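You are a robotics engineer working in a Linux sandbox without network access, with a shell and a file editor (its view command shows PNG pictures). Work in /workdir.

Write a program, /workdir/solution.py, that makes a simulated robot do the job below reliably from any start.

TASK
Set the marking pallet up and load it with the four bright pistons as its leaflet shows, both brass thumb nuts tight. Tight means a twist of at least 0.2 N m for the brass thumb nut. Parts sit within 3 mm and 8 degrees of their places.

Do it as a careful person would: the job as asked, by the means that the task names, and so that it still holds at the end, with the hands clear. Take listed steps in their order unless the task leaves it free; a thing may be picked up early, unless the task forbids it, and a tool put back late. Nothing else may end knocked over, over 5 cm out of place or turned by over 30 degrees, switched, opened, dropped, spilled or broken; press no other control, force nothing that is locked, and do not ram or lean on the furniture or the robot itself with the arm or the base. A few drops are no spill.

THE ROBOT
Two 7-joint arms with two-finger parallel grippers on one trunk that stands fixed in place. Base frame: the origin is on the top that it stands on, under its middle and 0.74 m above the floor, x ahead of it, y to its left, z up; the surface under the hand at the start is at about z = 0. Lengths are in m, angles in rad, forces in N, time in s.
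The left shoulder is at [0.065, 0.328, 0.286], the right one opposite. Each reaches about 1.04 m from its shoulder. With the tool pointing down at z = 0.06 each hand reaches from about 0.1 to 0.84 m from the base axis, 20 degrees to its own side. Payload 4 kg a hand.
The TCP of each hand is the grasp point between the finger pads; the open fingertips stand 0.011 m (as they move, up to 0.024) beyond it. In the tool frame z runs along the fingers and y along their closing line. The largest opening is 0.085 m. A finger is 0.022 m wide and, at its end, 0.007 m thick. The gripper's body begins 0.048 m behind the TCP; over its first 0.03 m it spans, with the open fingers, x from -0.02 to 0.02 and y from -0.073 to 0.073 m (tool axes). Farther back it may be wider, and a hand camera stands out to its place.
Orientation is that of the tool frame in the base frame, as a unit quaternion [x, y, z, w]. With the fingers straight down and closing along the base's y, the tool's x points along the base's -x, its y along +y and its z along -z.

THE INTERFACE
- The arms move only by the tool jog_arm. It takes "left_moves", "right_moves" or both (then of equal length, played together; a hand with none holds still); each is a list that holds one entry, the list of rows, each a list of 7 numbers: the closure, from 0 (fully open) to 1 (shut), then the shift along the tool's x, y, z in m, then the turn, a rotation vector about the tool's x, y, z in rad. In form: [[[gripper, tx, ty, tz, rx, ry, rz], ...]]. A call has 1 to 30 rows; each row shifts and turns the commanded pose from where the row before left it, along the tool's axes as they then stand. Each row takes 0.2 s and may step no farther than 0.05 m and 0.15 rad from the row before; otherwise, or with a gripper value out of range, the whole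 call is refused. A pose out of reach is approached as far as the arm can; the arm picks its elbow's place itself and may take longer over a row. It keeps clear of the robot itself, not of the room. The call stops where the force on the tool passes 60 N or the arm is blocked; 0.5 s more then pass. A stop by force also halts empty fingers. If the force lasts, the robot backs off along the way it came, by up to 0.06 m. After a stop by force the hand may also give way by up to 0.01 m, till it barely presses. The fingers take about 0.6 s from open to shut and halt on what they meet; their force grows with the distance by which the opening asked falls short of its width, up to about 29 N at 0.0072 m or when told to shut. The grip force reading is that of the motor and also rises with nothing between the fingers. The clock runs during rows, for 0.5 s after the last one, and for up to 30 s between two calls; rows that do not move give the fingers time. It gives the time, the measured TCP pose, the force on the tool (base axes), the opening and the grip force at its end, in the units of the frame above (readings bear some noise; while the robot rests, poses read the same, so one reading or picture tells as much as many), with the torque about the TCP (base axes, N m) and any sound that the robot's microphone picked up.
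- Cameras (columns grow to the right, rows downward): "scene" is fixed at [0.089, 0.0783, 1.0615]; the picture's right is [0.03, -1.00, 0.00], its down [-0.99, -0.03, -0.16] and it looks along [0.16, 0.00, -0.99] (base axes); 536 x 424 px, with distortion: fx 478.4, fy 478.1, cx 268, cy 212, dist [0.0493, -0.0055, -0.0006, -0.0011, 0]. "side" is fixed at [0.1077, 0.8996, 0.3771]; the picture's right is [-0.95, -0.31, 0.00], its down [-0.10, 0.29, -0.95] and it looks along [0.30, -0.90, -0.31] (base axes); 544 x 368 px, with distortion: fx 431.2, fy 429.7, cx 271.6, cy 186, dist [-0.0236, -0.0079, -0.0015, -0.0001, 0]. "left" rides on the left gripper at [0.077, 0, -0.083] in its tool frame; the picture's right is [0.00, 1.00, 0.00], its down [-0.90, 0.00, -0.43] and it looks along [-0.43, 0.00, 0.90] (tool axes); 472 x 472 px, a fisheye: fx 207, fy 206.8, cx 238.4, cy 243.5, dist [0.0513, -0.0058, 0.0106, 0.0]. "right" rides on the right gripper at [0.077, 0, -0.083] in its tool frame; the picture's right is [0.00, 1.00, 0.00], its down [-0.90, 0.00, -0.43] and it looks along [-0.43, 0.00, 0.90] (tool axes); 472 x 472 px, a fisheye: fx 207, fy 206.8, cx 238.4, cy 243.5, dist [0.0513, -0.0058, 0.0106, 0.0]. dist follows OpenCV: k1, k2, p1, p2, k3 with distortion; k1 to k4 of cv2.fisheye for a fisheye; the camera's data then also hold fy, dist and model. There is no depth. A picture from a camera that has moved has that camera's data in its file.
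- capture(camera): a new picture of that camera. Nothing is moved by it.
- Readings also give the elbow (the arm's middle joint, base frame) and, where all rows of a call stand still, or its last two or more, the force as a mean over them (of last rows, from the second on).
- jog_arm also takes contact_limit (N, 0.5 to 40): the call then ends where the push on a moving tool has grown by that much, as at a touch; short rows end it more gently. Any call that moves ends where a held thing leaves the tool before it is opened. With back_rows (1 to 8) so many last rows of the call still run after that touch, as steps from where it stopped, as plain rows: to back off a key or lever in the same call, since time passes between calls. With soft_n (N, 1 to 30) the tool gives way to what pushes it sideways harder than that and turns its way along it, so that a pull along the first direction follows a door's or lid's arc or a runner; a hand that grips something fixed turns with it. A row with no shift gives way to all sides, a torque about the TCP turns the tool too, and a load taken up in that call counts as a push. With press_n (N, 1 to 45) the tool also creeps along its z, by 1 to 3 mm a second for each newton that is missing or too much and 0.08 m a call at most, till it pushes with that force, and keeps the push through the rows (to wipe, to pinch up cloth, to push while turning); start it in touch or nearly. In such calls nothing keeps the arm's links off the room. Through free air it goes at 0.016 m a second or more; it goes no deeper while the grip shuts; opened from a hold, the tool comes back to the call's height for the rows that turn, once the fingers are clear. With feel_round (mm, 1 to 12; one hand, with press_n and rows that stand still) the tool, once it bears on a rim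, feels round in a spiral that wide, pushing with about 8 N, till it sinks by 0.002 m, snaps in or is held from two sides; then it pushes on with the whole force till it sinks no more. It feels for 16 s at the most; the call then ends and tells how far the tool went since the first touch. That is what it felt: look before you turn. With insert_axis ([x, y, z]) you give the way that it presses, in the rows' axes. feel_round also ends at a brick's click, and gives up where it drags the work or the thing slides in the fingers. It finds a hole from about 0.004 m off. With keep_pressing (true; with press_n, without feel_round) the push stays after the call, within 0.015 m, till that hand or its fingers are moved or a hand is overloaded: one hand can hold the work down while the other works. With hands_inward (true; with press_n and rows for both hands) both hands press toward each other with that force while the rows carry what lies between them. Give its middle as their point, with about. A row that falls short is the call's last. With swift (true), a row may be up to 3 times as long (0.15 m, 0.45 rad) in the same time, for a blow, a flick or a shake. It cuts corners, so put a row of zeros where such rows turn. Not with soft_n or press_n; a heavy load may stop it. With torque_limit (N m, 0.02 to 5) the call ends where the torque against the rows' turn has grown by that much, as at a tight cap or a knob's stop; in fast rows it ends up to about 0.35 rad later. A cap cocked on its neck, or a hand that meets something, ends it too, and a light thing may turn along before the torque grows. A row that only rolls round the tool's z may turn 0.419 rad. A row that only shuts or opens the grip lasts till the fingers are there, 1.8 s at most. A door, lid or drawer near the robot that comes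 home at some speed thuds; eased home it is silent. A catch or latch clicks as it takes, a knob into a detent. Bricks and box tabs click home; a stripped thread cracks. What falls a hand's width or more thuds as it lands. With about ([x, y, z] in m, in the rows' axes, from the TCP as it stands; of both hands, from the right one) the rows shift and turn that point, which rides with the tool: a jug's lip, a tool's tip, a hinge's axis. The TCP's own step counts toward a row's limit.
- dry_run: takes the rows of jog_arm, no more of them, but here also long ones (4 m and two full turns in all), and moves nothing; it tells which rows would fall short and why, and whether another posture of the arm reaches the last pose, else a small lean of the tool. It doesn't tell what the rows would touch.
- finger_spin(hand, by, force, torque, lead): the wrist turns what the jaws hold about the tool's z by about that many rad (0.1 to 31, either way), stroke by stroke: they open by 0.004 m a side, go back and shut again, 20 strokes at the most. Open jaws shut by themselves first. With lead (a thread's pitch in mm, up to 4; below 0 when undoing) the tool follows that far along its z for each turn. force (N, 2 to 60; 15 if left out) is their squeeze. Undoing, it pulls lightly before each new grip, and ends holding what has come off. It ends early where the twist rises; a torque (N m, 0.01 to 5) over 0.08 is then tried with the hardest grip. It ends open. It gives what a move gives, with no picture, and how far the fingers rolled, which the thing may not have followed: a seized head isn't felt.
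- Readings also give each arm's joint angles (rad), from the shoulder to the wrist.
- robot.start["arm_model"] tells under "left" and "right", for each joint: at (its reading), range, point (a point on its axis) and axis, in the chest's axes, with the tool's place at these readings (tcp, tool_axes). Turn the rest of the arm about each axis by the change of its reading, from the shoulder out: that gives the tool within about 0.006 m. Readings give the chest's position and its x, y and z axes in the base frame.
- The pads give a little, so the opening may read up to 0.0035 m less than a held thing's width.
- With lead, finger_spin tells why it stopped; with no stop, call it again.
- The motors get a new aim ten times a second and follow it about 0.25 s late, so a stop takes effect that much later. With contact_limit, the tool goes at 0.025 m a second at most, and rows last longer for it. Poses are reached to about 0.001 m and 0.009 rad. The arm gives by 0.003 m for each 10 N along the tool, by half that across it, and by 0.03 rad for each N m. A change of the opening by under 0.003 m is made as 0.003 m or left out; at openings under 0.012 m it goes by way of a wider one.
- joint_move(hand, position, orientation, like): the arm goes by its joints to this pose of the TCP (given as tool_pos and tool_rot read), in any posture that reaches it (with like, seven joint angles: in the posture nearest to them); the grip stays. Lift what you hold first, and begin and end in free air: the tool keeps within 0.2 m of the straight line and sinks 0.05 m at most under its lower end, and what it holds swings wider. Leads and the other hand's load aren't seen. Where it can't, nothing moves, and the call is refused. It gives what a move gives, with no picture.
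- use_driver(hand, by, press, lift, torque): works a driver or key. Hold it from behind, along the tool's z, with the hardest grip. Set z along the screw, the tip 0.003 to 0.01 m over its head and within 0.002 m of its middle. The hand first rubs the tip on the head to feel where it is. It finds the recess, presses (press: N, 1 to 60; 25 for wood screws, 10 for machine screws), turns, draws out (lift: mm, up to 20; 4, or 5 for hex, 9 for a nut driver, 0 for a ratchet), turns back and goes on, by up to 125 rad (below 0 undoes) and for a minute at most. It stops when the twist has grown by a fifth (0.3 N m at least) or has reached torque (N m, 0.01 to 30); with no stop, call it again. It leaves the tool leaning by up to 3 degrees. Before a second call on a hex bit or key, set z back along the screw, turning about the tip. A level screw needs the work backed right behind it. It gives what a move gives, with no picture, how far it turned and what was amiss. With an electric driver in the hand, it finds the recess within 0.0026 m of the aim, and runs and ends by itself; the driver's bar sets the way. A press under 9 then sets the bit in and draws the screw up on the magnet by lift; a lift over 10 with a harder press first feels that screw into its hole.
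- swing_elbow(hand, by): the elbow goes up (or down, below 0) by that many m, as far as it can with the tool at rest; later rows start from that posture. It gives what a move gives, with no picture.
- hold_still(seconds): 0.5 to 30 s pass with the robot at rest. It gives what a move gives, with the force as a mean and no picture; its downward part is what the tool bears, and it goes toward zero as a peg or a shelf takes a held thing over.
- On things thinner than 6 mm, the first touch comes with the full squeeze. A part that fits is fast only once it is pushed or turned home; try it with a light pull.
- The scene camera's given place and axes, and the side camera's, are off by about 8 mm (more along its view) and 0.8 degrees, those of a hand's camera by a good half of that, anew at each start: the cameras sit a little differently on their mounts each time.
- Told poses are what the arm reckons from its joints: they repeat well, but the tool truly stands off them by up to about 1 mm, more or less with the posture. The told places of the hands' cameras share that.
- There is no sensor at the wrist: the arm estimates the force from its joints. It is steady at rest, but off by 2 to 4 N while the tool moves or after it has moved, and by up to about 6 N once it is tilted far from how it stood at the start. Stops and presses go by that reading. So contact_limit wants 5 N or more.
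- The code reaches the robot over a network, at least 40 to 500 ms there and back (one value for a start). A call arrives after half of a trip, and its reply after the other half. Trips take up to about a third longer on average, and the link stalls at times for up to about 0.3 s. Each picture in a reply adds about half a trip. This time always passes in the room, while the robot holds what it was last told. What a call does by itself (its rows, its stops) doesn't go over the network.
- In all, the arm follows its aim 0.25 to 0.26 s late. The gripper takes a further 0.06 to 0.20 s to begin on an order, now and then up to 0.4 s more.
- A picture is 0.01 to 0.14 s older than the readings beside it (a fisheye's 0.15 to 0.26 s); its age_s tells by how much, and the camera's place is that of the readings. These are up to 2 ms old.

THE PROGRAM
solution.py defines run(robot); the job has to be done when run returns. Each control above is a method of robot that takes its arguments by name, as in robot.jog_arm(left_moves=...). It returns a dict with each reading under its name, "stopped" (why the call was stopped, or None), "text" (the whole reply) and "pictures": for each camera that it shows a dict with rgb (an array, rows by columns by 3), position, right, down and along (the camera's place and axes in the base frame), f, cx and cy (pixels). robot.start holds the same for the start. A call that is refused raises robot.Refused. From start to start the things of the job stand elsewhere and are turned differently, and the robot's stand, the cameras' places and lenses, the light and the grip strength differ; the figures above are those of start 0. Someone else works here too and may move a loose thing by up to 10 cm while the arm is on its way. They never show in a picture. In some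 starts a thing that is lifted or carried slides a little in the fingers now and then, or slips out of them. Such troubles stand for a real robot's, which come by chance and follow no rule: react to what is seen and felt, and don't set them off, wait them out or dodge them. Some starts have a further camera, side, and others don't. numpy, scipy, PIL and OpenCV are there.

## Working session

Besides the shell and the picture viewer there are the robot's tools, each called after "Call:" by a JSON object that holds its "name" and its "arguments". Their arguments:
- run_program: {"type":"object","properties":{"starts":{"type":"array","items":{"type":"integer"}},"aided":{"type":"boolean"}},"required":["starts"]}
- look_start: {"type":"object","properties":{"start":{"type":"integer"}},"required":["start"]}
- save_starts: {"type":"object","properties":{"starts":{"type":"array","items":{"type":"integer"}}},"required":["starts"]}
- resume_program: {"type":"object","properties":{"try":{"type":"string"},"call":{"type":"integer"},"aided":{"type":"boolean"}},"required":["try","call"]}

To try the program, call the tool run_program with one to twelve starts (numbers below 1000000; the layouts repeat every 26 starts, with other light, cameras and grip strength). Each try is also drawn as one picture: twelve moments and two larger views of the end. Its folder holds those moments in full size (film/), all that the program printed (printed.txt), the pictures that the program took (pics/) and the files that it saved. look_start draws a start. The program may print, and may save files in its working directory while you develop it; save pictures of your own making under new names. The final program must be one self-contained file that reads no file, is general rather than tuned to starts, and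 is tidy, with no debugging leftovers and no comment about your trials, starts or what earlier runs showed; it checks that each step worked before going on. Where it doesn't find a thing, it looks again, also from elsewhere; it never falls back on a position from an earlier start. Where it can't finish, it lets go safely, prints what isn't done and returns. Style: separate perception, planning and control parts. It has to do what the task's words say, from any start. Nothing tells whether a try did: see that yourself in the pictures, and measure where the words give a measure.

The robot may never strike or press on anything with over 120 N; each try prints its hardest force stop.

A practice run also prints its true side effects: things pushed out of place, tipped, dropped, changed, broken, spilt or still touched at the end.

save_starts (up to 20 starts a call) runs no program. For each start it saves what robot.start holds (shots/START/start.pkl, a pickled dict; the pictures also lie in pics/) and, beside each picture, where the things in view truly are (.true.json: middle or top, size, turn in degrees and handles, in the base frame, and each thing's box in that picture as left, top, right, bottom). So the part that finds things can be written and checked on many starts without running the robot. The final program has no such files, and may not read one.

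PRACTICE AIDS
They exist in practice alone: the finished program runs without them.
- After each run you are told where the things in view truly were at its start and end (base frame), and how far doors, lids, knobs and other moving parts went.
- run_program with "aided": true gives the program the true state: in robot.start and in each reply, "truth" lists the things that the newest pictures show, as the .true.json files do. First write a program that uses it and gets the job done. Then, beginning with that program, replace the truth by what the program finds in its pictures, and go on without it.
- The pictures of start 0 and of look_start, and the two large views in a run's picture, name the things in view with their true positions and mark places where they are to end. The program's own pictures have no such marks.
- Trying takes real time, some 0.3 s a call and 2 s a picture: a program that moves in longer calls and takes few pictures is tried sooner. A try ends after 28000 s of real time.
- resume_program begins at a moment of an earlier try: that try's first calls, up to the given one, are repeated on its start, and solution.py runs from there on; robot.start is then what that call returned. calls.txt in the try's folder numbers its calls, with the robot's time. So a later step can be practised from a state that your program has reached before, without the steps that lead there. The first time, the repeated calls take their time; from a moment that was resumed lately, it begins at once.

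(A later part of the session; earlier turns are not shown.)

```bash
cd /workdir && cat src/30_parts.py src/65_planner.py
```

```text
# ======================================================================================
# Models of the parts (sizes in mm; a part's origin is the middle of the face it seats on)
# ======================================================================================


class Mark:
    """A circle on a face; the named colour layer is higher inside it (sign 1) or outside (-1)."""

    def __init__(self, diameter, centre, layer="shade", sign=1, normal=Z, spacing=2.0):
        self.layer, self.sign, self.normal = layer, sign, np.asarray(normal, float)
        self.points, self.tangents = circle(
            diameter * MM / 2, np.array(centre) * MM, self.normal, spacing * MM)


class Model:
    """A thing as the cameras see it: (colour, solid) pairs, the most striking first, and marks.

    It is spotted by its first colour, unless another is named. Its bulk takes up room but has
    edges too faint to be looked for.
    """

    def __init__(self, paints, marks=(), spacing=1.5, bulk=Solid(), colour=None):
        self.paints, self.marks, self.spacing = paints, list(marks), spacing * MM
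        self.colour, self.blob = colour or paints[0][0], paints[0][1]
        painted = joined(solid for _, solid in paints)
        self.solid, self.creases = bulk + painted, painted.creases(self.spacing)
        self.hull = self.solid.hull().reshape(-1, 3)
        self.middle = self.blob.centre[0]
        self.radius = norm(self.hull - self.middle).max()
        self.blob_radius = norm(self.blob.hull() - self.middle).max()


@dataclass(eq=False)
class Grip:
    """Two faces that the pads can squeeze. Its frame lies midway between them, with y across."""

    frame: np.ndarray
    width: float
    length: float    # along its x; 0 if the part is round there
    height: float
    cost: float = 0.0
    pitches: tuple = (0, 8, 15, 22, 30, 40, 50, 60, 72, 90, 110, 122, 135, 155, 180)

    @property
    def centre(self):
        return self.frame[:3, 3]


def by_sides(width, length, low, high, yaw=0.0, **options):
    frame = flat_pose(0, 0, (low + high) / 2 * MM, math.radians(yaw))
    return [Grip(frame, width * MM, length * MM, (high - low) * MM, **options)]


def by_handle(width, length, low, high):
    """A flat handle is best held by its faces, but can be by its edges too."""
    return by_sides(width, length, low, high) + by_sides(length, width, low, high, 90, cost=3.0)


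def by_ends(low, high, length, height):
    """A part that lies along something may leave room for the fingers only at its ends."""
    frames = pose((low + high) / 2 * MM * Z, turn(X, [-np.pi / 2, np.pi / 2]))
    return [Grip(frame, (high - low) * MM, length * MM, height * MM, 6.0, (0,)) for frame in frames]


@dataclass(eq=False)
class Kind:
    """A kind of part: how it looks and lies, where it is gripped and where it belongs."""

    name: str
    model: Model
    symmetry: int    # how many turns about its z look alike; 0 for any
    grips: list      # the usual one first
    goals: list      # its places, in the pallet's axes
    entry: float     # how far above its place it meets what takes it
    leans: tuple = ()            # the tilts at which it can lie, nearly upright
    falls: tuple = (90,)         # and fallen over
    proud: float = 0.0           # how far above its place it comes to rest when it is let down
    lying: Model = None          # how it looks when fallen, if that differs

    @property
    def width(self):
        return self.grips[0].width

    @property
    def is_round(self):
        return self.grips[0].length == 0

    def look(self, fallen):
        return self.lying if fallen and self.lying else self.model

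    def twin(self, frame, near, any_turn=False):
        """A pose turned about its own axis, as far as that makes no difference, to be near another."""
        yaw = yaw_of(inverse(frame) @ near)
        if self.symmetry and not any_turn:
            yaw -= wrap(yaw, 2 * np.pi / self.symmetry)
        return frame @ flat_pose(0, 0, 0, yaw)

    def mismatch(self, a, b, any_turn=False):
        """Distance and angle between two poses of this kind, but for its symmetry."""
        middle = pose(self.model.middle)
        return gap(self.twin(a, b, any_turn) @ middle, b @ middle)


PALLET_TOP, KIT_TOP = 0.018, 0.020
SEATS = {"blue": [(-40, -40), (40, 40)], "red": [(40, -40), (-40, 40)]}
PIN_HOLES = [(x, y) for y in (-82, 82) for x in (-40, 40)]
STUDS = [(-88, 0), (88, 0)]
SOCKET = (86, -84)
STUD_HEIGHT, TAB_HEIGHT, CROWN_HEIGHT, SLEEVE_HEIGHT, MASK_HEIGHT = 72, 6, 52, 52.5, 3
TAB_HOLE = (0, -42, TAB_HEIGHT - 0.2)
THREAD_PITCH, TIGHT = 1.25, 0.2
GROOVES = np.array([0.646, 0.75, 0.854])    # on a piston, as shares of its height
TIPPING = 60                                # the tilt from which a spigot still rights itself


def places(points, height):
    """Upright poses on the pallet, each with its -y toward the pallet's nearer long side."""
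    return [flat_pose(x * MM, y * MM, height * MM, np.pi if y > 0 else 0.0) for x, y in points]


def socket(x, y):
    return "shade", block((x - 15.3, x + 15.3), (y - 6.35, y + 6.35), (0, 11.7))


def kit_model():
    pegs = joined(rod(8, (0, 20), x, -74.9) for x in (24.3, 72.3)) + joined(rod(8, (0, 12), x, -122.5) for x in (16, 72))
    return Model([("paper", block((-98, 98), (-145, 145), (-20, 0))), socket(-55.6, -95)], spacing=8, bulk=pegs)


def pallet_model():
    marks = [Mark(6.4, (x, y, 0)) for x, y in PIN_HOLES]
    for colour, hole in (("blue", 14.4), ("red", 11.4)):
        for x, y in SEATS[colour]:
            marks += [Mark(37.6, (x, y, 0.4), colour, spacing=3), Mark(hole, (x, y, 0), spacing=3),
                      Mark(24.1, (x, y, 0.4), colour, -1, spacing=3)]
    return Model([("grey", block((-106, 106), (-100.2, 100.2), (-0.1, 0))), socket(*SOCKET),
                  (None, joined(rod(7.8, (0, STUD_HEIGHT - 1.3), x, y) for x, y in STUDS))], marks, 4,
                 bulk=block((-106, 106), (-100.2, 100.2), (-18, -0.1)))


def spigot(colour, disc, height, step, blade, width, stub):
    body = (rod(disc, (0, height - 0.2)) + rod(step, (height - 0.2, height + 4.8))
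            + block((-blade / 2, blade / 2), (-width / 2, width / 2), (height + 4.8, height + 17.9))
            + block((-8.75, 8.75), (-50.8, -15), (0, TAB_HEIGHT - 0.2)))
    model = Model([(colour, body), (None, rod(stub, (-10, 0)))], [Mark(6.4, TAB_HOLE, None)])
    grips = by_handle(width + 0.3, blade, height + 6.8, height + 17)
    for yaw in (45, 68, 90, 112, 135):
        grips += by_sides(disc, 0, 0, height, yaw, cost=6.0, pitches=(72, 90, 110, 122, 135, 155, 180))
    return Kind(colour + " spigot", model, 1, grips, places(SEATS[colour], 0), 0.010,
                leans=(13, 24, 35), falls=(TIPPING, 100, 160, 180))


def piston(name, colour, diameter, height):
    """Standing, its side mirrors the bench and only its crown is silver; lying, all of it is."""
    scale, body = diameter / 52, rod(diameter - 0.55, (0, height - 0.1))
    bowl = Mark(27.5 * scale, (0, 0, height), None)
    bores = [Mark(14 * scale, (0, side * 24 * scale, 19.5 * scale), normal=side * Y) for side in (-1, 1)]
    model = Model([("silver", rod(diameter - 0.55, (height - 0.1, height))), (None, body)], [bowl] + bores)
    grips = by_sides(diameter, 0, height - 17, height - 1) + by_ends(0, height, 20, 26)
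    return Kind(name + " piston", model, 2, grips, places(SEATS[colour], CROWN_HEIGHT - height), 0.018,
                lying=Model([("silver", body)], [bowl]))


def mask_plate():
    holes = [(44, SEATS["blue"]), (36, SEATS["red"]), (9, STUDS)]
    marks = [Mark(size, (x, y, MASK_HEIGHT), "slate", -1, spacing=3) for size, spots in holes for x, y in spots]
    model = Model([("yellow", block((-20, 20), (-5.8, 5.8), (MASK_HEIGHT, 25))),
                   ("slate", block((-102, 102), (-72, 72), (0, MASK_HEIGHT)))], marks, 3)
    return Kind("mask plate", model, 2, by_handle(12, 40, 7, 24), places([(0, 0)], SLEEVE_HEIGHT),
                (STUD_HEIGHT - SLEEVE_HEIGHT) * MM, leans=(8, 18), falls=())


PALLET, KIT = pallet_model(), kit_model()
LEAFLET_SLOPE = pose(matrix=turn(Y, math.radians(32)))
LEAFLET = Model([("paper", block((0, 3), (-210, 210), (0, 312)).moved(LEAFLET_SLOPE))], spacing=10)
LEAFLET_STAND = block((0, 160), (-213, 213), (0, 312)).moved(LEAFLET_SLOPE)

BLUE_SPIGOT = spigot("blue", 52.9, 6, 44.3, 30, 14.5, 14)
RED_SPIGOT = spigot("red", 44.7, 13, 37.4, 24.7, 12.1, 11)
PIN = Kind("index pin", Model([("yellow", rod(13.7, (0.2, 15.8))),
                               (None, rod(5.6, (-15, 0.2)) + rod(3, (-16, -15)))], spacing=1.0),
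           0, by_sides(14, 0, 4, 15.5) + by_ends(-16, 16, 6, 8), places(PIN_HOLES, TAB_HEIGHT), 0.016,
           falls=(70, 90, 180))
WIDE_PISTON = piston("wide", "blue", 52, 46)
NARROW_PISTON = piston("narrow", "red", 44, 39)
KEY = Kind("key", Model([("green", block((-11.7, 11.7), (-3, 3), (0, 39.5)))]),
           2, by_handle(6, 23.4, 22, 37) + by_ends(0, 39.5, 20, 6), places([SOCKET], 0), 0.012)
SLEEVE = Kind("spacer sleeve",
              Model([("slate", rod(17.6, (0, SLEEVE_HEIGHT)))], [Mark(8.9, (0, 0, SLEEVE_HEIGHT))], colour="dark"),
              0, by_sides(17.4, 0, 33, 52) + by_ends(0, SLEEVE_HEIGHT, 14, 14), places(STUDS, 0), STUD_HEIGHT * MM)
MASK = mask_plate()
NUT = Kind("thumb nut", Model([("yellow", rod(26.4, (6.3, 17))), (None, rod(14, (0, 6.3)))],
                              [Mark(8, (0, 0, 17)), Mark(8, (0, 0, 0), normal=-Z)]),
           0, by_sides(26.4, 0, 7, 16.5) + by_ends(0, 17, 12, 14), places(STUDS, SLEEVE_HEIGHT + MASK_HEIGHT),
           (STUD_HEIGHT - SLEEVE_HEIGHT - MASK_HEIGHT) * MM, falls=(45, 90, 180), proud=0.007)
SPIGOTS, PISTONS = (BLUE_SPIGOT, RED_SPIGOT), (WIDE_PISTON, NARROW_PISTON)
STEPS = (BLUE_SPIGOT, RED_SPIGOT, PIN, WIDE_PISTON, NARROW_PISTON, KEY, SLEEVE, MASK, NUT)
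# ======================================================================================
# Planning: grasps and viewpoints
# ======================================================================================

YAWS = np.radians(np.arange(0, 360, 15))
CARRY_HEIGHT, HOVER = 0.12, 0.07
PLAY, LEAST_ROOM = 0.009, 0.0012
LEVELLEST = math.radians(100)    # the least angle between the fingers and straight up


def lean_cost(angle):
    return 0.5 * (angle / math.radians(25)) ** 2 + 5 * ramp(np.degrees(angle), 61, 80)


@dataclass(eq=False)
class Grasp:
    """A pose of the tool in a part's axes."""

    cost: float
    grip: Grip
    tool: np.ndarray


def pad_fits(grip, pitch):
    """The grasps at one pitch in which the pads cover a good part of a grip's faces."""
    across = np.linspace(-1, 1, 9) * min(grip.length / 2, 0.45 * PAD_WIDTH)
    face, below = (np.stack(np.broadcast_arrays(across[:, None], 0, heights), axis=-1).reshape(-1, 3)
                   for heights in (np.linspace(-0.5, 0.5, 12) * grip.height,
                                   -grip.height / 2 - np.linspace(0.6, 8, 6) * MM))
    tip, matrix = fingertip(grip.width), turn(Y, math.radians(pitch)) @ TOOL_DOWN
    asides, depths = (v.ravel() for v in np.meshgrid([0, -3.5, 3.5, -7, 7, -10, 10], np.r_[-2:5:0.5, 5:14]))
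    tools = pose((np.outer(depths * MM - tip, Z) - np.outer(asides * MM, X)) @ matrix.T, matrix)
    covered, too_low = (np.mean((np.abs(p[..., 0]) < PAD_WIDTH / 2) & (p[..., 2] < tip), axis=1)
                        for p in (apply(inverse(tools), points) for points in (face, below)))
    good = (covered > (0.2 if grip.length and abs(pitch) > 30 else 0.42)) & ((too_low == 0) | (abs(pitch) >= 90))
    costs = grip.cost + 2.5 * (1 - covered) + 3.3 * ramp(covered, 0.42, 0.2) + 0.012 * asides ** 2 - 0.002 * depths
    return [Grasp(cost, grip, grip.frame @ tool) for cost, tool in zip(costs[good], tools[good])]


@functools.lru_cache(maxsize=None)
def grasps_of(kind):
    """For each grip and pitch, the grasps that keep the hand clear of the part itself, the best first."""
    own, found = Space(None, kind.model.solid + kind.model.solid.moved(flat_pose(0, 0, 0, np.pi))), []
    for grip in kind.grips:
        for pitch in sorted({sign * pitch for pitch in grip.pitches for sign in (-1, 1)} - {-180}):
            grasps = sorted(pad_fits(grip, pitch), key=lambda grasp: grasp.cost)
            if grasps:
                room = own.hand_room(np.array([grasp.tool for grasp in grasps]), hand_balls(grip.width + PLAY, 0))
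                found.append(list(itertools.compress(grasps, room > LEAST_ROOM)))
    return [grasps for grasps in found if grasps]


def approaches(part, grip):
    """Turns of a grasp about the part's axis, skews that the fingers take out as they shut, and costs."""
    kind, frame = part.kind, part.frame
    yaws, rolls = YAWS if kind.is_round else YAWS[::12], [0.0]
    if kind.is_round and 0.2 < tilt_of(frame) < 2.9:
        yaws = yaws + math.atan2(frame[2, 1], frame[2, 0])
    elif not kind.symmetry:
        yaws = yaws - yaw_of(frame)
    elif kind in SPIGOTS and grip is kind.grips[0] and apply(frame, kind.model.hull)[:, 2].min() < 5 * MM:
        rolls = np.radians([0, -7, 7, -14, 14])
    yaws, rolls = (v.ravel() for v in np.meshgrid(yaws, rolls))
    bore_hidden = np.abs(np.cos(yaws)) * (kind in PISTONS and not part.fallen)
    return (pose(matrix=turn(Z, yaws)), pose(grip.centre) @ pose(matrix=turn(X, rolls)) @ pose(-grip.centre),
            1.5 * bore_hidden + 50 * rolls ** 2)


def reachable_grasps(part):
    """For each grip and pitch, some unlike grasps that come from above and stay over what the part rests on."""
    floor, found = max(apply(part.frame, part.kind.model.hull)[:, 2].min() - 2 * MM, LEAST_ROOM), []
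    for grasps in grasps_of(part.kind):
        spins, skews, _ = approaches(part, grasps[0].grip)
        tools = part.frame @ skews @ spins @ np.array([grasp.tool for grasp in grasps])[:, None]
        body = hand_balls(grasps[0].grip.width + PLAY, 0)
        tips = apply(tools, body[body[:, 3] == 0, :3])[..., 2].min(axis=-1)
        chosen = []
        for grasp in itertools.compress(grasps, ((tips > floor) & (tilt_of(tools) > LEVELLEST)).any(axis=1)):
            if len(chosen) < 10 and all(norm((grasp.tool - other.tool)[:3, 3]) > 2.4 * MM for other in chosen):
                chosen.append(grasp)
        found.append(chosen)
    return found


def squared(grip, hold):
    """How a part sits in the tool's axes once the pads have turned and centred it."""
    across = grip.frame[:3, 1] * (hold[1, :3] @ grip.frame[:3, 1]) if grip.length else hold[1, :3] * [1, 1, 0]
    centre = apply(hold, grip.centre)
    return shifted(turned(hold, swing(hold[:3, :3] @ unit(across), Y), centre), -centre[1] * Y)


def aversion(tools, shunned):
    """The cost of poses that are much like some that did not work."""
    costs = np.zeros(len(tools))
    for tool in shunned:
        alike = np.sum(tools[:, :3, :3] * tool[:3, :3], axis=(1, 2)) > 1 + 2 * math.cos(0.4)
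        costs += 5.0 * (alike & (norm(tools[:, :3, 3] - tool[:3, 3]) < 0.02))
    return costs


def shallowness(part, grip, tools):
    """The cost of pads that hardly reach below the middle of a round part that lies on its side."""
    if grip.length or abs(part.frame[2, 2]) > 0.7:
        return 0.0
    corners = apply(tools, [(side * PAD_WIDTH / 2, 0, fingertip(grip.width)) for side in (-1, 1)])
    return 8 * ramp(apply(part.frame, grip.centre)[2] - corners[..., 2].min(axis=-1), 0.003, 0.0005)


def least_lift(kind):
    return max(kind.entry + 0.008, 0.03)


def carry_lift(kind, frame):
    """How far a part in this pose has to rise to be carried."""
    return max(CARRY_HEIGHT - apply(frame, kind.model.hull)[:, 2].min(), 0.04)


@dataclass
class Target:
    """Poses that all put a part at one of its places, or on the bench with the cost of going on from there."""

    frames: np.ndarray
    goal: np.ndarray = None
    cost: float = 0.0

    def tools(self, kind, holds):
        """The tool's poses for each hold; where a round part's turn doesn't matter, it isn't heeded."""
        if kind.is_round and (self.goal is None or not kind.symmetry):
            across = np.where(np.abs(holds[:, 1, 2:3]) < 0.7, holds[:, 1], holds[:, 0])
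            holds = holds @ pose(matrix=turn(Z, -np.arctan2(across[:, 0], across[:, 1])))
        return self.frames @ inverse(holds)[:, None]


def place_target(kind, pallet, goal):
    yaws = np.arange(kind.symmetry) * 2 * np.pi / kind.symmetry if kind.symmetry else YAWS
    return Target(pallet @ goal @ pose(matrix=turn(Z, yaws)), goal)


def stances(kind):
    """The tilts, in degrees, at which a kind may be put on the bench, the best first."""
    return [0] + [tilt for tilt in (TIPPING, 90, 180) if tilt in kind.falls]


def bench_targets(kind, spots, tilt):
    """The different ways of putting a part at some spots of the bench, at a tilt in degrees."""
    tipped = turn(Y if kind.is_round else -X, math.radians(tilt))
    if kind.is_round and not tilt % 180:
        ways = [turn(Z, YAWS) @ tipped]
    else:
        twins = turn(Z, YAWS[::12] if kind.symmetry != 1 else YAWS[:1])
        ways = [turn(Z, yaw) @ tipped @ twins for yaw in YAWS[:24 if tilt else 24 // kind.symmetry:3]]
    height = -(kind.model.hull @ tipped[2]).min()
    return [Target(pose(spot + height * Z - turns @ kind.model.middle * [1, 1, 0], turns))
            for spot in spots for turns in ways]


@dataclass
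class Station:
    """A pose of the tool at a part, the posture from which it gets there, and the part in the tool's axes."""

    tool: np.ndarray
    entry: np.ndarray
    cost: float
    target: Target
    grip: Grip
    hold: np.ndarray


class Planner:
    """Chooses how one arm takes, puts and views things."""

    def __init__(self, chain, solid, posture):
        self.space, self.posture = Space(chain, solid), posture

    def stations(self, width, tools, entries, *onward):
        """Costs of working at these poses, and the postures at their entries."""
        costs, postures = np.full(len(tools), np.inf), np.zeros((len(tools), 7))
        body, tilts = hand_balls(width + PLAY, 0), tilt_of(tools)
        lowest = apply(tools, body[body[:, 3] > 0.01, :3])[..., 2].min(axis=-1)
        todo = np.nonzero((lowest > 0.01) & (tilts > LEVELLEST))[0]
        room = self.space.hand_room(tools[todo], body) if len(todo) else np.zeros(0)
        todo, room = todo[room > LEAST_ROOM], room[room > LEAST_ROOM]
        if len(todo):
            cost, _, postures[todo], *_ = self.space.postures(*(poses[todo] for poses in (tools, entries, *onward)))
            todo, room, cost = (values[np.isfinite(cost)] for values in (todo, room, cost))
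        if len(todo):
            ends = np.array([poses[todo] for poses in (entries, *onward)])
            free = self.space.hand_room(ends, hand_balls(width + PLAY, 0.012)).min(axis=0)
            for share in (0.15, 0.35, 0.65):
                room = np.minimum(room, self.space.hand_room(ends + (1 - share) * (tools[todo] - ends), body).min(axis=0))
            cost += lean_cost(np.pi - tilts[todo]) + ramp(room, 0.008, 0) + ramp(free, SIGHT, 0)
            costs[todo] = np.where((free > 0) & (room > LEAST_ROOM), cost, np.inf)
        return costs, postures

    def drops(self, kind, grip, holds, targets):
        """For each hold and each pose of some targets: the cost, the tool's pose, the entry and the target."""
        tools = np.concatenate([target.tools(kind, holds) for target in targets], axis=1)
        owners = [target for target in targets for _ in target.frames]
        lifts = np.concatenate([[carry_lift(kind, t.frames[0]) * Z] * len(t.frames) for t in targets])
        costs, postures = self.stations(grip.width, tools.reshape(-1, 4, 4), shifted(tools, lifts).reshape(-1, 4, 4))
        costs = costs.reshape(tools.shape[:2]) + [target.cost for target in owners]
        return costs, tools, postures.reshape(*costs.shape, 7), owners

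    def placing(self, kind, grip, hold, targets, shunned=()):
        """The best way to put a part, held in this pose of the tool's axes, at one of some targets."""
        (costs,), (tools,), (postures,), owners = self.drops(kind, grip, hold[None], targets)
        costs += 0.5 * travel(postures, self.posture) + aversion(tools, shunned)
        i = np.argmin(costs)
        return Station(tools[i], postures[i], costs[i], owners[i], grip, hold) if np.isfinite(costs[i]) else None

    def grasps_for(self, part, targets):
        """The best two grasps of each grip and pitch with which a part can be put at one of some targets."""
        kind = part.kind
        spins = pose(matrix=turn(Z, YAWS[:1] if not kind.symmetry else YAWS[:12] if kind.is_round else YAWS[::12]))

        def serves(grasp):
            return np.isfinite(self.drops(kind, grasp.grip, inverse(spins @ grasp.tool), targets)[0]).any()

        return [list(itertools.islice(filter(serves, grasps[:5]), 2)) for grasps in reachable_grasps(part)]

    def picking(self, part, targets, grasps, shunned=(), limit=np.inf):
        """The best way to take a part so that it can then be put at one of some targets."""
        kind, best = part.kind, None
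        ways_in = {grip: approaches(part, grip) for grip in kind.grips}
        tilts = tilt_of(np.array([part.frame] + [target.frames[0] for target in targets]))
        options = []
        for grasp in itertools.chain(*grasps):
            leans = np.abs(np.pi - tilt_of(grasp.tool) - tilts)
            leaning = np.where(leans < np.pi - LEVELLEST + 0.25, lean_cost(leans), np.inf)
            options.append((grasp.cost + leaning[0] + leaning[1:] + [t.cost + 0.3 for t in targets], grasp))
        for least, grasp in sorted(options, key=lambda option: option[0].min()):
            hopeful = list(itertools.compress(targets, least < limit))
            if not hopeful:
                break
            spins, skews, extra = ways_in[grasp.grip]
            tools = part.frame @ skews @ spins @ grasp.tool
            costs, postures = self.stations(grasp.grip.width, tools, tools @ pose(-HOVER * Z),
                                            shifted(tools, least_lift(kind) * Z))
            costs += grasp.cost + extra + 0.3 * travel(postures, self.posture) + 3 * tools[:, 2, 1] ** 2
            costs += aversion(tools, shunned) + shallowness(part, grasp.grip, tools)
            usable = [i for i in np.argsort(costs)[:48 // len(hopeful[0].frames)] if costs[i] < limit]
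            if usable:
                holds = inverse(spins[usable] @ grasp.tool)
                totals, _, ends, owners = self.drops(kind, grasp.grip, holds, hopeful)
                totals += costs[usable, None] + 0.3 * travel(postures[usable, None], ends)
                i, j = np.unravel_index(np.argmin(totals), totals.shape)
                if totals[i, j] < limit:
                    limit = totals[i, j]
                    best = Station(tools[usable[i]], postures[usable[i]], limit, owners[j], grasp.grip, holds[i])
        return best

    def spinning(self, seat):
        """The best pose from which to spin a nut down to its seat: the most upright one."""
        grasp = min(itertools.chain(*grasps_of(NUT)), key=lambda grasp: grasp.cost - tilt_of(grasp.tool))
        rim = pose(grasp.grip.centre)
        for lean in np.radians([0, 2, 4, 6, 8, 11]):
            leans = turn(Z, YAWS[::3]) @ turn(X, lean) @ turn(Z, -YAWS[::3]) if lean else np.eye(3)[None]
            turns = pose(matrix=leans[:, None] @ turn(Z, YAWS[::2])).reshape(-1, 4, 4)
            tools = seat @ rim @ turns @ inverse(rim) @ grasp.tool
            costs, postures = self.stations(NUT.width, tools, shifted(tools, 0.05 * Z))
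            costs += 20 * lean + travel(postures, self.posture)
            if np.isfinite(costs.min()):
                i = np.argmin(costs)
                return Station(tools[i], postures[i], costs[i], None, grasp.grip, inverse(tools[i]) @ seat)
        return None

    def widest_opening(self, width, tool):
        """How far the fingers can be opened round a part without meeting its neighbours."""
        for play in (0.026, 0.02, 0.014):
            if self.space.hand_room(tool, hand_balls(width + play, 0)) > 0.004:
                return width + play
        return width + PLAY

    def vantage(self, point, distance, yaw=None, pitch=0.0, bearing=(0.0, 0.0)):
        """A posture that shows a point, near a wished yaw and pitch of the tool and at a bearing in its x and y."""
        yaws, pitches, scales = (v.ravel() for v in np.meshgrid(
            YAWS, np.radians([0, -15, 15, -30, 30, -45, 45]), [1, 1.3]))
        matrices = turn(Z, yaws) @ turn(Y, pitches) @ TOOL_DOWN
        eyes = point - matrices @ unit([*np.tan(bearing), 1]) * (distance * scales)[:, None]
        tools = pose(eyes - matrices @ HAND_CAMERA, matrices)
        wishes = 6 * (pitches - pitch) ** 2 + 3 * (scales - 1) + (0 if yaw is None else 2 * wrap(yaws - yaw) ** 2)
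        wishes += 20 * np.maximum(0, self.space.chain.shoulder[0] + 0.08 - tools[:, 0, 3])
        wishes[self.space.hand_room(tools, hand_balls(FULL_OPENING, 0.014)) < ROUTE_MARGIN] = np.inf
        order = [i for i in np.argsort(wishes) if np.isfinite(wishes[i])
                 and self.space.solid.entry(eyes[i], point) > 1 - 0.07 / distance]
        for chunk in np.array_split(order, len(order) // 48 + 1):
            if len(chunk):
                costs, postures = self.space.postures(tools[chunk])
                costs += wishes[chunk] + 0.8 * travel(postures, self.posture)
                if np.isfinite(costs.min()):
                    return postures[np.argmin(costs)]
        return None


def rest_posture(chain, solid):
    """A posture that holds an arm high and out to its own side."""
    bearings = math.copysign(1, chain.shoulder[1]) * np.radians([50, 35, 65, 20, 0])
    postures = (RAISED + [(bearing, lean, 0, 0, 0, 0, 0) for lean in (0, 0.2) for bearing in bearings]) * chain.sense
    room = Space(chain, solid).room(postures, hand_balls(FULL_OPENING, 0.014))
    return postures[np.argmax(np.minimum(room, 0.025))]


def spare_spots(scene, part, chains, stand):
    """Free places on the bench, within easy reach, where a part can be stood to be gripped anew."""
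    cells = scene.ground.bare_spots()
    things = scene.obstacles(part)[1:]
    room = np.minimum(things.distance(cells + 0.01 * Z), things.distance(cells + 0.1 * Z) - 0.03)
    reach = np.min([np.abs(norm((cells - chain.shoulder)[:, :2]) - 0.45) for chain in chains], axis=0)
    girth = norm(part.kind.model.hull[:, :2]).max()
    costs = 40 * np.maximum(0, girth + 0.045 - room) + 30 * reach ** 2 + norm(cells - scene.pallet[:3, 3])
    costs += 8 * np.maximum(0, 0.25 - stand.distance(cells + 0.05 * Z))
    costs[room < girth + 0.008] = np.inf
    spots = []
    while len(spots) < 4 and np.isfinite(costs.min(initial=np.inf)):
        cell = cells[np.argmin(costs)]
        spots.append(cell)
        costs[norm(cells - cell) < 0.1] = np.inf
    return spots
```

```bash
cd /workdir && cat runs/026_start7/printed.txt | cut -c1-200 | head -60
```

```text
== STATE 37 blue spigot
  #38 l joint  [139.7 131.5 137.1] e F[ 0.4 -0.7 -0.1] op 0.0 t 135 
  #39 l jog_a  [139.7 131.5 137.1] e[-0.1 -0.5  0.1] F[ 0.5 -0.7 -0.2] op 85.3 t 136 
  #40 capture
     + blue spigot (162.4 178.1 24.9) yaw 65.2 tilt 176.1 sc 0.86 gr 1.00 L
  #41 l joint  [239.2 178.6 108.8] e F[-2.3 -1.6 -0.5] op 85.3 t 152 
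  #42 l jog_a  [239.  178.5 109. ] e[-0.5  0.2 -0. ] F[-2.2 -1.5 -0.5] op 85.3 t 153 
  #43 capture
     focus blue spigot (162.2 178.3 25.3) yaw 81.1 tilt 176.1 sc 0.93 gr 0.80 L d [-0.2  0.2 -0.4] r [-0.5 -0.1  0.2]
found no way to bring the blue spigot to its place
== STATE 43 blue spigot
== INSPECT
  #44 l joint  [363.5 -27.7 153.4] e F[-0.2 -1.1  0. ] op 85.3 t 158 
  #45 l jog_a  [363.4 -27.6 154.5] e[-0.3 -0.1  0.2] F[-0.1 -1.  -0.9] op 85.3 t 158 
  #46 capture
  #47 l joint  [363.7 168.2 154. ] e F[ 0.  -1.2 -1.1] op 85.3 t 161 
  #48 l jog_a  [364.  167.7 153.8] e[ 0.3 -0.  -0.5] F[ 0.1 -1.1 -1.1] op 85.3 t 161 
  #49 capture
     pallet sup 0.97 n 665 d [0.1 0.4 0.5] r [ 0.1  0.2 -0. ]
     pallet sup 0.96 n 647 d [ 0.1  0.1 -0.2] r [0.1 0.1 0. ]
  #50 l joint  [229.  139.8 110.1] e F[-0.9 -1.6  0. ] op 85.3 t 175 
  #51 l jog_a  [229.2 139.9 109.9] e[ 0.3 -0.1  0.5] F[-0.9 -1.7  0. ] op 85.3 t 176 
  #52 capture
     focus blue spigot (162.1 178.1 25.4) yaw 90.3 tilt 176.9 sc 0.98 gr 0.80 L d [ 0.1  0.  -0.1] r [-0.3  0.7  0.1]
     update 3.1 s
found no way to bring the blue spigot to its place
== STATE 52 blue spigot
== INSPECT
  #53 l joint  [302.7  52.2 160.5] e F[ 0.  -0.7 -0.5] op 85.3 t 181 
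  #54 l joint  [363.9 -27.6 153.7] e F[-1.3 -0.8 -0.4] op 85.3 t 182 
  #55 l jog_a  [363.9 -27.3 154.1] e[ 0.   0.3 -0.2] F[-1.5 -0.3  0.1] op 85.3 t 183 
  #56 capture
  #57 l joint  [364.  167.9 154.7] e F[-0.3 -0.7 -0.6] op 85.3 t 185 
  #58 l jog_a  [364.1 167.7 154.5] e[0.2 0.  0.2] F[ 0.3 -1.1 -0.3] op 85.3 t 186 
  #59 capture
     pallet sup 0.97 n 665 d [-0.1  0.1  0.5] r [ 0.1  0.2 -0. ]
     pallet sup 0.97 n 647 d [ 0.1 -0.1 -0.2] r [0.1 0.  0. ]
  #60 l joint  [228.9 140.1 109.4] e F[ 0.6 -1.  -0.3] op 85.3 t 199 
  #61 l jog_a  [228.9 140.1 109.4] e[ 0.1  0.3 -0.1] F[ 0.6 -0.9 -0.5] op 85.3 t 200 
  #62 capture
     focus blue spigot (162.1 178.3 25.4) yaw 88.0 tilt 176.3 sc 0.97 gr 0.80 L d [-0.2  0.  -0. ] r [ 0.1 -0.5  0.1]
found no way to bring the blue spigot to its place
== STATE 62 blue spigot
== INSPECT
  #63 l joint  [302.1  52.  159.6] e F[-1.  -0.4 -1.4] op 85.3 t 204 
  #64 l joint  [363.9 -27.8 154.2] e F[-1.  -1.5 -0.3] op 85.3 t 205 
  #65 l jog_a  [363.8 -27.6 154.3] e[-0.1 -0.1  0. ] F[-1.  -1.6 -0.4] op 85.3 t 206 
  #66 capture
  #67 l joint  [363.7 167.8 154.3] e F[-0.8 -0.3 -1.3] op 85.3 t 208 
  #68 l jog_a  [363.7 167.6 154.2] e[-0.2 -0.1 -0.1] F[-0.7 -0.4 -0.7] op 85.3 t 209 
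  #69 capture
     pallet sup 0.97 n 665 d [0.1 0.1 0.4] r [ 0.1  0.1 -0. ]
     pallet sup 0.97 n 649 d [ 0.2  0.  -0.4] r [0.1 0.  0. ]
  #70 l joint  [228.8 139.5 109.8] e F[-0.9 -2.5 -1.4] op 85.3 t 222 
  #71 l jog_a  [229.1 139.5 109.7] e[ 0.3 -0.5  0.2] F[-0.7 -2.6 -1.5] op 85.3 t 222 
  #72 capture
     focus blue spigot (162.0 178.2 25.4) yaw 92.9 tilt 176.8 sc 0.98 gr 0.80 L d [ 0.1  0.1 -0. ] r [-0.1  0.4 -0. ]
found no way to bring the blue spigot to its place
== STATE 72 blue spigot
== INSPECT
```

```bash
cd /workdir && cat src/80_handler.py src/90_job.py
```

```text
# ======================================================================================
# Control: taking and putting parts
# ======================================================================================

REGRASP, ARM_CHANGE, AWKWARD = 2.0, 3.0, 8.0


class Handler:
    """Takes parts and puts them down, and checks each move by sight and by feel."""

    def __init__(self, scout):
        self.scout, self.rig, self.scene = scout, scout.rig, scout.scene
        self.shunned = []

    # ---- where a part can go ----

    def place_targets(self, part):
        """The open places for a part on which no other part lies."""
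        kind, strays = part.kind, joined(other.solid for other in self.scene.strays() if other is not part)
        targets = [place_target(kind, self.scene.pallet, goal) for goal in self.scene.open_goals(kind)]
        return [t for t in targets if strays.distance(apply(t.frames[0], kind.model.hull)).min() > 0]

    def bench_targets(self, part, tilt):
        spots = spare_spots(self.scene, part, [arm.chain for arm in self.rig.arms], self.rig.stand)
        return bench_targets(part.kind, spots, tilt)

    def stopovers(self, part, tilt, onward):
        """Ways of putting a part on the bench at a tilt, with the cost of going on to one of some targets."""
        targets = self.bench_targets(part, tilt)
        for target in targets:
            target.cost = 3 * REGRASP if tilt == TIPPING else np.inf
        onward = sorted(onward, key=lambda target: target.cost)[:12]
        for arm in self.rig.arms if targets and tilt != TIPPING else ():
            planner, extra = self.scout.planner(arm, part), REGRASP + ARM_CHANGE * (arm is not self.scout.arm)
            grasps = planner.grasps_for(Part(part.kind, targets[0].frames[0], STEADY), onward)
            for target in targets:
                station = planner.picking(Part(part.kind, target.frames[0], STEADY), onward, grasps,
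                                          limit=min(target.cost, min(t.cost for t in targets) + AWKWARD) - extra)
                target.cost = station.cost + extra if station else target.cost
        return [target for target in targets if np.isfinite(target.cost)]

    def best_way(self, part, targets, best=None):
        """The cost, arm and grasp that bring a part to one of some targets, unless a better way is known."""
        for arm in sorted(self.rig.arms, key=lambda arm: arm is not self.scout.arm) if targets else ():
            extra = ARM_CHANGE * (arm is not self.scout.arm)
            station = self.scout.planner(arm, part).picking(
                part, targets, reachable_grasps(part), self.shunned, best[0] - extra if best else np.inf)
            best = (station.cost + extra, arm, station, targets) if station else best
        return best

    def choose(self, part):
        """How to take a part: to its place if that can well be done, else to where it can be gripped anew.

        A fallen part may have to be put down several times, each time more nearly upright. A fallen
        piston is always stood up first, so that its bore can be found.
        """
        targets, kind = self.place_targets(part), part.kind
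        way = None if part.fallen and kind in PISTONS else self.best_way(part, targets)
        for tilt in stances(kind) if targets else ():
            if not way and part.fallen or not tilt and (not way or way[0] > AWKWARD):
                stopovers = self.stopovers(part, tilt, targets)
                way, targets = self.best_way(part, stopovers, way), targets + stopovers
        if not way:
            self.scout.look_at(part.middle, 0.17, part)
            self.scene.expect_change(self.scene.pallet[:3, 3], part.kind)
            raise Trouble(f"found no way to bring the {part.kind.name} to its place")
        return way[1:]

    # ---- taking ----

    def track(self, arm, part, planned, station, enough=np.inf):
        """Looks at a part again, and gives the station's pose moved along with it."""
        kind = planned.kind
        self.scene.update(self.rig.look(arm), part, enough)
        if part.goal is not None:
            raise Trouble(f"the {kind.name} is in its place already")
        distance, angle = kind.mismatch(part.frame, planned.frame, kind.is_round and part.fallen)
        if part not in self.scene.parts or part.kind is not kind or distance > 0.007 or angle > 0.3:
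            self.scene.expect_change(planned.middle, kind)
            raise Trouble(f"the {kind.name} is not where it was seen")
        return kind.twin(part.frame, planned.frame, kind.is_round) @ inverse(planned.frame) @ station.tool

    def grip(self, arm, part, planned, station, tool):
        """Brings the fingers round a part and shuts them."""
        kind, grip = part.kind, station.grip
        stopped = arm.jog(tool, step=0.005, pause=1, contact_limit=9)
        if stopped and gap(arm.tool, tool)[0] > 0.003:
            raise Trouble(f"the fingers met something on their way to the {kind.name}")
        tool = self.track(arm, part, planned, station, FAIR)
        if gap(tool, arm.aim)[0] > MM or gap(tool, arm.aim)[1] > 0.03:
            arm.jog(tool, step=0.003, contact_limit=9)
        hold = squared(grip, inverse(arm.tool) @ part.frame)
        arm.set_opening(0)
        if abs(arm.opening - grip.width) > 0.004:
            self.scene.expect_change(part.middle, kind)
            part.since = self.scene.epoch
            arm.set_opening(max(arm.opening, grip.width) + PLAY)
            raise Trouble(f"the fingers did not shut on the {kind.name}")
        self.scene.parts.remove(part)
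        arm.kind, arm.grip, arm.hold = kind, grip, hold

    def take(self, part):
        """Takes a part and lifts it; gives the targets at which it can be put."""
        planned = copy.copy(part)
        arm, station, targets = self.choose(part)
        self.scout.employ(arm)
        self.shunned.append(station.tool)
        self.scout.go(arm, station.entry)
        arm.set_opening(self.scout.planner(arm, part).widest_opening(station.grip.width, station.tool))
        tool = self.track(arm, part, planned, station)
        if not part.trusted:
            raise Trouble(f"what was taken for a {part.kind.name} does not look like one from near")
        hover = tool @ pose(-HOVER * Z)
        arm.jog(hover)
        try:
            self.grip(arm, part, planned, station, tool)
        except Trouble:
            arm.jog(hover)
            raise
        self.shunned.clear()
        lift = max(least_lift(arm.kind), carry_lift(arm.kind, part.frame))
        if arm.chain.refine(arm.posture, shifted(arm.aim, (lift + 0.02) * Z), 8)[1] > MM:
            lift = least_lift(arm.kind)
        arm.rise(lift, step=0.015)
        self.scout.check_load(arm)
        return targets

    # ---- putting ----

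    def measure_hold(self, arm):
        """Looks at the held part and the pallet in one picture."""
        self.scout.check_load(arm)
        view = self.rig.look(arm)
        fit = self.scene.find_held(view, arm.kind, arm.grip, arm.tool, arm.hold)
        if fit.support > 0.4:
            arm.hold = fit.frame
        view.blockers += arm.load().moved(arm.tool).grown(MM)
        self.scene.follow_pallet(view)
        return view

    def seat_pose(self, arm, station):
        """The tool's pose that has the held part at its target."""
        frame = station.tool @ station.hold
        if station.target.goal is not None:
            frame = arm.kind.twin(self.scene.pallet @ station.target.goal, frame)
        return frame @ inverse(arm.hold)

    def lower(self, arm, seat, slack):
        """Lets the held part down, feeling for the way in where it catches; tells whether it got near enough."""
        for attempt in range(3):
            if attempt:
                arm.feel_for_hole(10, 0.003)
            arm.rise(seat[2, 3] - 0.002 - arm.aim[2, 3], step=0.003, contact_limit=8)
            self.scout.check_load(arm)
            if arm.tool[2, 3] - seat[2, 3] < slack:
                return True
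        return False

    def swing_tab(self, arm, seat, offset):
        """Dips the held pin into a tab that lies off the pallet's hole, and draws it over that hole."""
        arm.jog(shifted(seat, offset + (PIN.entry + 0.002) * Z))
        if not self.lower(arm, seat, PIN.entry - TAB_HEIGHT * MM / 2):
            return False
        if arm.tool[2, 3] - seat[2, 3] > 0.005:
            arm.jog(shifted(arm.aim, MM * Z - offset), step=0.003)
        return True

    def insert(self, arm, station):
        """Lines the held part up over its target by sight and lets it down; tells whether it got there."""
        kind, goal = arm.kind, station.target.goal
        entry = 0.0 if goal is None else kind.entry
        seat = self.seat_pose(arm, station)
        arm.jog(shifted(seat, (arm.aim[2, 3] - seat[2, 3]) * Z))
        arm.jog(shifted(seat, (entry + 0.007) * Z), step=0.005, pause=1, contact_limit=12)
        view = self.measure_hold(arm)
        seat = self.seat_pose(arm, station)
        if gap(arm.tool, shifted(seat, (entry + 0.007) * Z))[0] > 0.012:
            return False
        if goal is None:
            return self.lower(arm, shifted(seat, -0.004 * Z), np.inf)
        if kind is PIN:
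            self.scene.follow_tab(view, goal)
        if kind is PIN and norm(offset := self.scene.tab_offset(goal)) > 0.8 * MM:
            if not self.swing_tab(arm, seat, offset):
                return False
        else:
            arm.jog(shifted(seat, (entry + 0.002) * Z))
        return self.lower(arm, shifted(seat, kind.proud * Z), 0.0025 if kind in PISTONS else 0.005)

    def bring(self, arm, targets):
        """Carries the held part to one of some targets; gives the station if it's ready to be let go there."""
        shunned = []
        for _ in range(4 if targets else 0):
            station = self.scout.planner(arm).placing(arm.kind, arm.grip, arm.hold, targets, shunned)
            if station is None:
                break
            if not self.scout.reach(arm, station.entry):
                shunned.append(station.tool)
                continue
            arm.play([np.zeros(6)])
            self.measure_hold(arm)
            seat = self.seat_pose(arm, station)
            targets = [t if t.goal is None else place_target(arm.kind, self.scene.pallet, t.goal) for t in targets]
            if gap(seat, station.tool)[0] > 0.02 or gap(seat, station.tool)[1] > 0.2:
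                continue
            height = arm.aim[2, 3]
            if self.insert(arm, station):
                return station
            arm.rise(max(0.0, height - arm.aim[2, 3]), step=0.012)
        return None

    def draw_back(self, arm, width):
        """Opens the fingers, lifts them clear and gives a picture of what they held."""
        arm.set_opening(max(arm.opening, width + PLAY))
        arm.rise(0.05, step=0.012, pause=1)
        return self.rig.look(arm)

    def let_go(self, arm, station):
        """Releases the held part, and looks whether it stays where it was put."""
        scene, kind, goal, frame = self.scene, arm.kind, station.target.goal, arm.tool @ arm.hold
        if goal is not None:
            frame = shifted(kind.twin(scene.pallet @ goal, frame, kind.symmetry == 1), kind.proud * Z)
        arm.kind = None
        view = self.draw_back(arm, arm.grip.width)
        part = scene.find_seated(view, kind, frame)
        scene.parts.append(part)
        if kind is PIN and goal is not None:
            scene.follow_tab(view, goal)
        scene.notice_seated(part, DOUBTFUL)
        if part.goal is not None or part.score > SURE and scene.stud_under(part) is not None:
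            scene.follow_pallet(view)
        else:
            scene.expect_change(frame[:3, 3], kind)
            scene.update(view, part)
        arm.rise(max(0.0, arm.chain.tool(station.entry)[2, 3] - arm.aim[2, 3]))

    def put(self, targets):
        """Puts the held part at one of some targets, or failing that on the bench."""
        arm = self.scout.arm
        station = self.bring(arm, targets)
        if station is None:
            self.put_aside(arm)
        else:
            self.let_go(arm, station)

    def put_aside(self, arm):
        """Puts the held part on a free spot of the bench, or failing that right where it is."""
        part = Part(arm.kind, arm.tool @ arm.hold, LEANING)
        tries = (self.bring(arm, self.bench_targets(part, tilt)) for tilt in stances(arm.kind))
        station = next(filter(None, tries), None)
        if station is None:
            arm.rise(-apply(arm.tool, arm.balls()[:, :3])[:, 2].min(), step=0.004, contact_limit=8)
            station = Station(arm.tool, arm.posture, 0.0, Target(None), arm.grip, arm.hold)
        self.let_go(arm, station)

    # ---- the thumb nuts ----

    def felt_twist(self, arm):
        """Turns a nut a little with the hardest grip; its twist is what the wrist loses on letting go."""
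        arm.set_opening(0)
        arm.jog(arm.aim @ flat_pose(0, 0, 0, 0.1))
        gripped = arm.torque[2]
        arm.set_opening(NUT.width + PLAY)
        return gripped - arm.torque[2]

    def screw_down(self, arm, tool):
        """Spins a nut down its stud and tightens it; tells whether it is felt to be tight.

        A leaning hand wanders off the nut as it spins, so it is set back on it more often.
        """
        stint = 15.0 if np.pi - tilt_of(tool) < 0.02 else 5.0
        for spun in np.arange(0, 80, stint):
            height = max(NUT.proud - spun / (2 * np.pi) * THREAD_PITCH * MM, MM)
            aim = shifted(tool @ flat_pose(0, 0, 0, yaw_of(inverse(tool) @ arm.aim)), height * Z)
            arm.set_opening(NUT.width + 2 * PLAY)
            if arm.jog(aim, step=0.005, contact_limit=9) and gap(arm.tool, aim)[0] > 0.004:
                return False
            if arm.spin(stint, 1.6 * TIGHT, THREAD_PITCH):
                arm.make_room_to_roll(0.9)
                twists = []
                while len(twists) < 8 and max(twists, default=0) < 1.25 * TIGHT:
                    twists.append(self.felt_twist(arm))
                if max(twists) > TIGHT:
                    return True
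        return False

    def tighten(self, nut):
        """Tightens a nut that sits on its stud; it counts once it is felt to be tight and seen to be down."""
        scene, seat = self.scene, self.scene.pallet @ self.scene.stud_under(nut)
        ways = [(arm, self.scout.planner(arm, nut).spinning(seat)) for arm in self.rig.arms]
        arm, station = min(((arm, station) for arm, station in ways if station), default=(None, None),
                           key=lambda way: way[1].cost + ARM_CHANGE * (way[0] is not self.scout.arm))
        if station is None:
            raise Trouble("found no way to turn the thumb nut")
        self.scout.employ(arm)
        self.scout.go(arm, station.entry)
        tight = self.screw_down(arm, station.tool)
        view = self.draw_back(arm, NUT.width + PLAY)
        seen = scene.find_seated(view, NUT, seat, nut)
        if tight:
            scene.claim_goal(seen)
        if seen.goal is None:
            scene.expect_change(seat[:3, 3], NUT)
            scene.update(view, nut)
            raise Trouble("a thumb nut is not tight yet")
        vars(nut).update(vars(seen))
# ======================================================================================
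# Control: the job
# ======================================================================================


class Job:
    """Works through the leaflet's steps in their order."""

    def __init__(self, robot):
        self.scout = Scout(robot)
        self.handler, self.scene = Handler(self.scout), self.scout.scene

    def find(self, kind):
        """The loose parts of a kind, the surest first; looks round where something may have changed."""
        scene, scout = self.scene, self.scout
        changed, scene.changed = scene.changed, None
        if changed is not None and norm(changed[:2] - scene.pallet[:2, 3]) < 0.2:
            scout.inspect()
        if scene.missing(kind):
            scene.ground.searched[:] = False
            if changed is not None:
                scout.look_at(changed, 0.22)
            scout.search([kind], scene.middle() if changed is None else changed)
        parts = [part for part in scene.loose(kind) if part.trusted or part.score > LIKELY and not part.fallen]
        return sorted(parts, key=lambda part: (not part.trusted, part not in scene.strays(), -part.score))

    def advance(self, kind):
        """Brings one more part of a kind to its place, or nearer to it."""
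        parts = self.find(kind)
        if self.scene.next_kind() is not kind:
            return
        if not parts:
            raise Trouble(f"found no {kind.name}")
        part = parts[0]
        if kind in PISTONS:
            self.scout.find_bore(part)
        if self.scene.stud_under(part) is not None:
            self.handler.tighten(part)
        elif part in self.scene.loose(kind):
            self.handler.put(self.handler.take(part))

    def work(self):
        """Each step gets some spare tries, and the pallet is inspected before the next one begins."""
        tries = {kind: 12 + 2 * len(kind.goals) for kind in STEPS}
        while (kind := self.scene.next_kind()) and tries[kind]:
            tries[kind] -= 1
            try:
                self.advance(kind)
                if not self.scene.open_goals(kind):
                    self.scout.inspect()
            except Trouble as trouble:
                print(trouble)
                self.free_hands()

    def free_hands(self):
        for arm in self.scout.rig.arms:
            if arm.kind:
                with contextlib.suppress(Trouble):
                    self.handler.put_aside(arm)

    def finish(self):
        """Lets go, takes the hands away and reports."""
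        self.free_hands()
        for arm in self.scout.rig.arms:
            if arm.rest is not None:
                with contextlib.suppress(Trouble):
                    self.scout.park(arm)
        undone = [f"{len(goals)} x {kind.name}" for kind in STEPS if (goals := self.scene.open_goals(kind))]
        print("Not done: " + ", ".join(undone) if undone else "The pallet is set up and loaded; both nuts are tight.")


def run(robot):
    job = Job(robot)
    try:
        job.scout.survey()
        job.work()
    except Trouble as trouble:
        print(trouble)
    job.finish()
```

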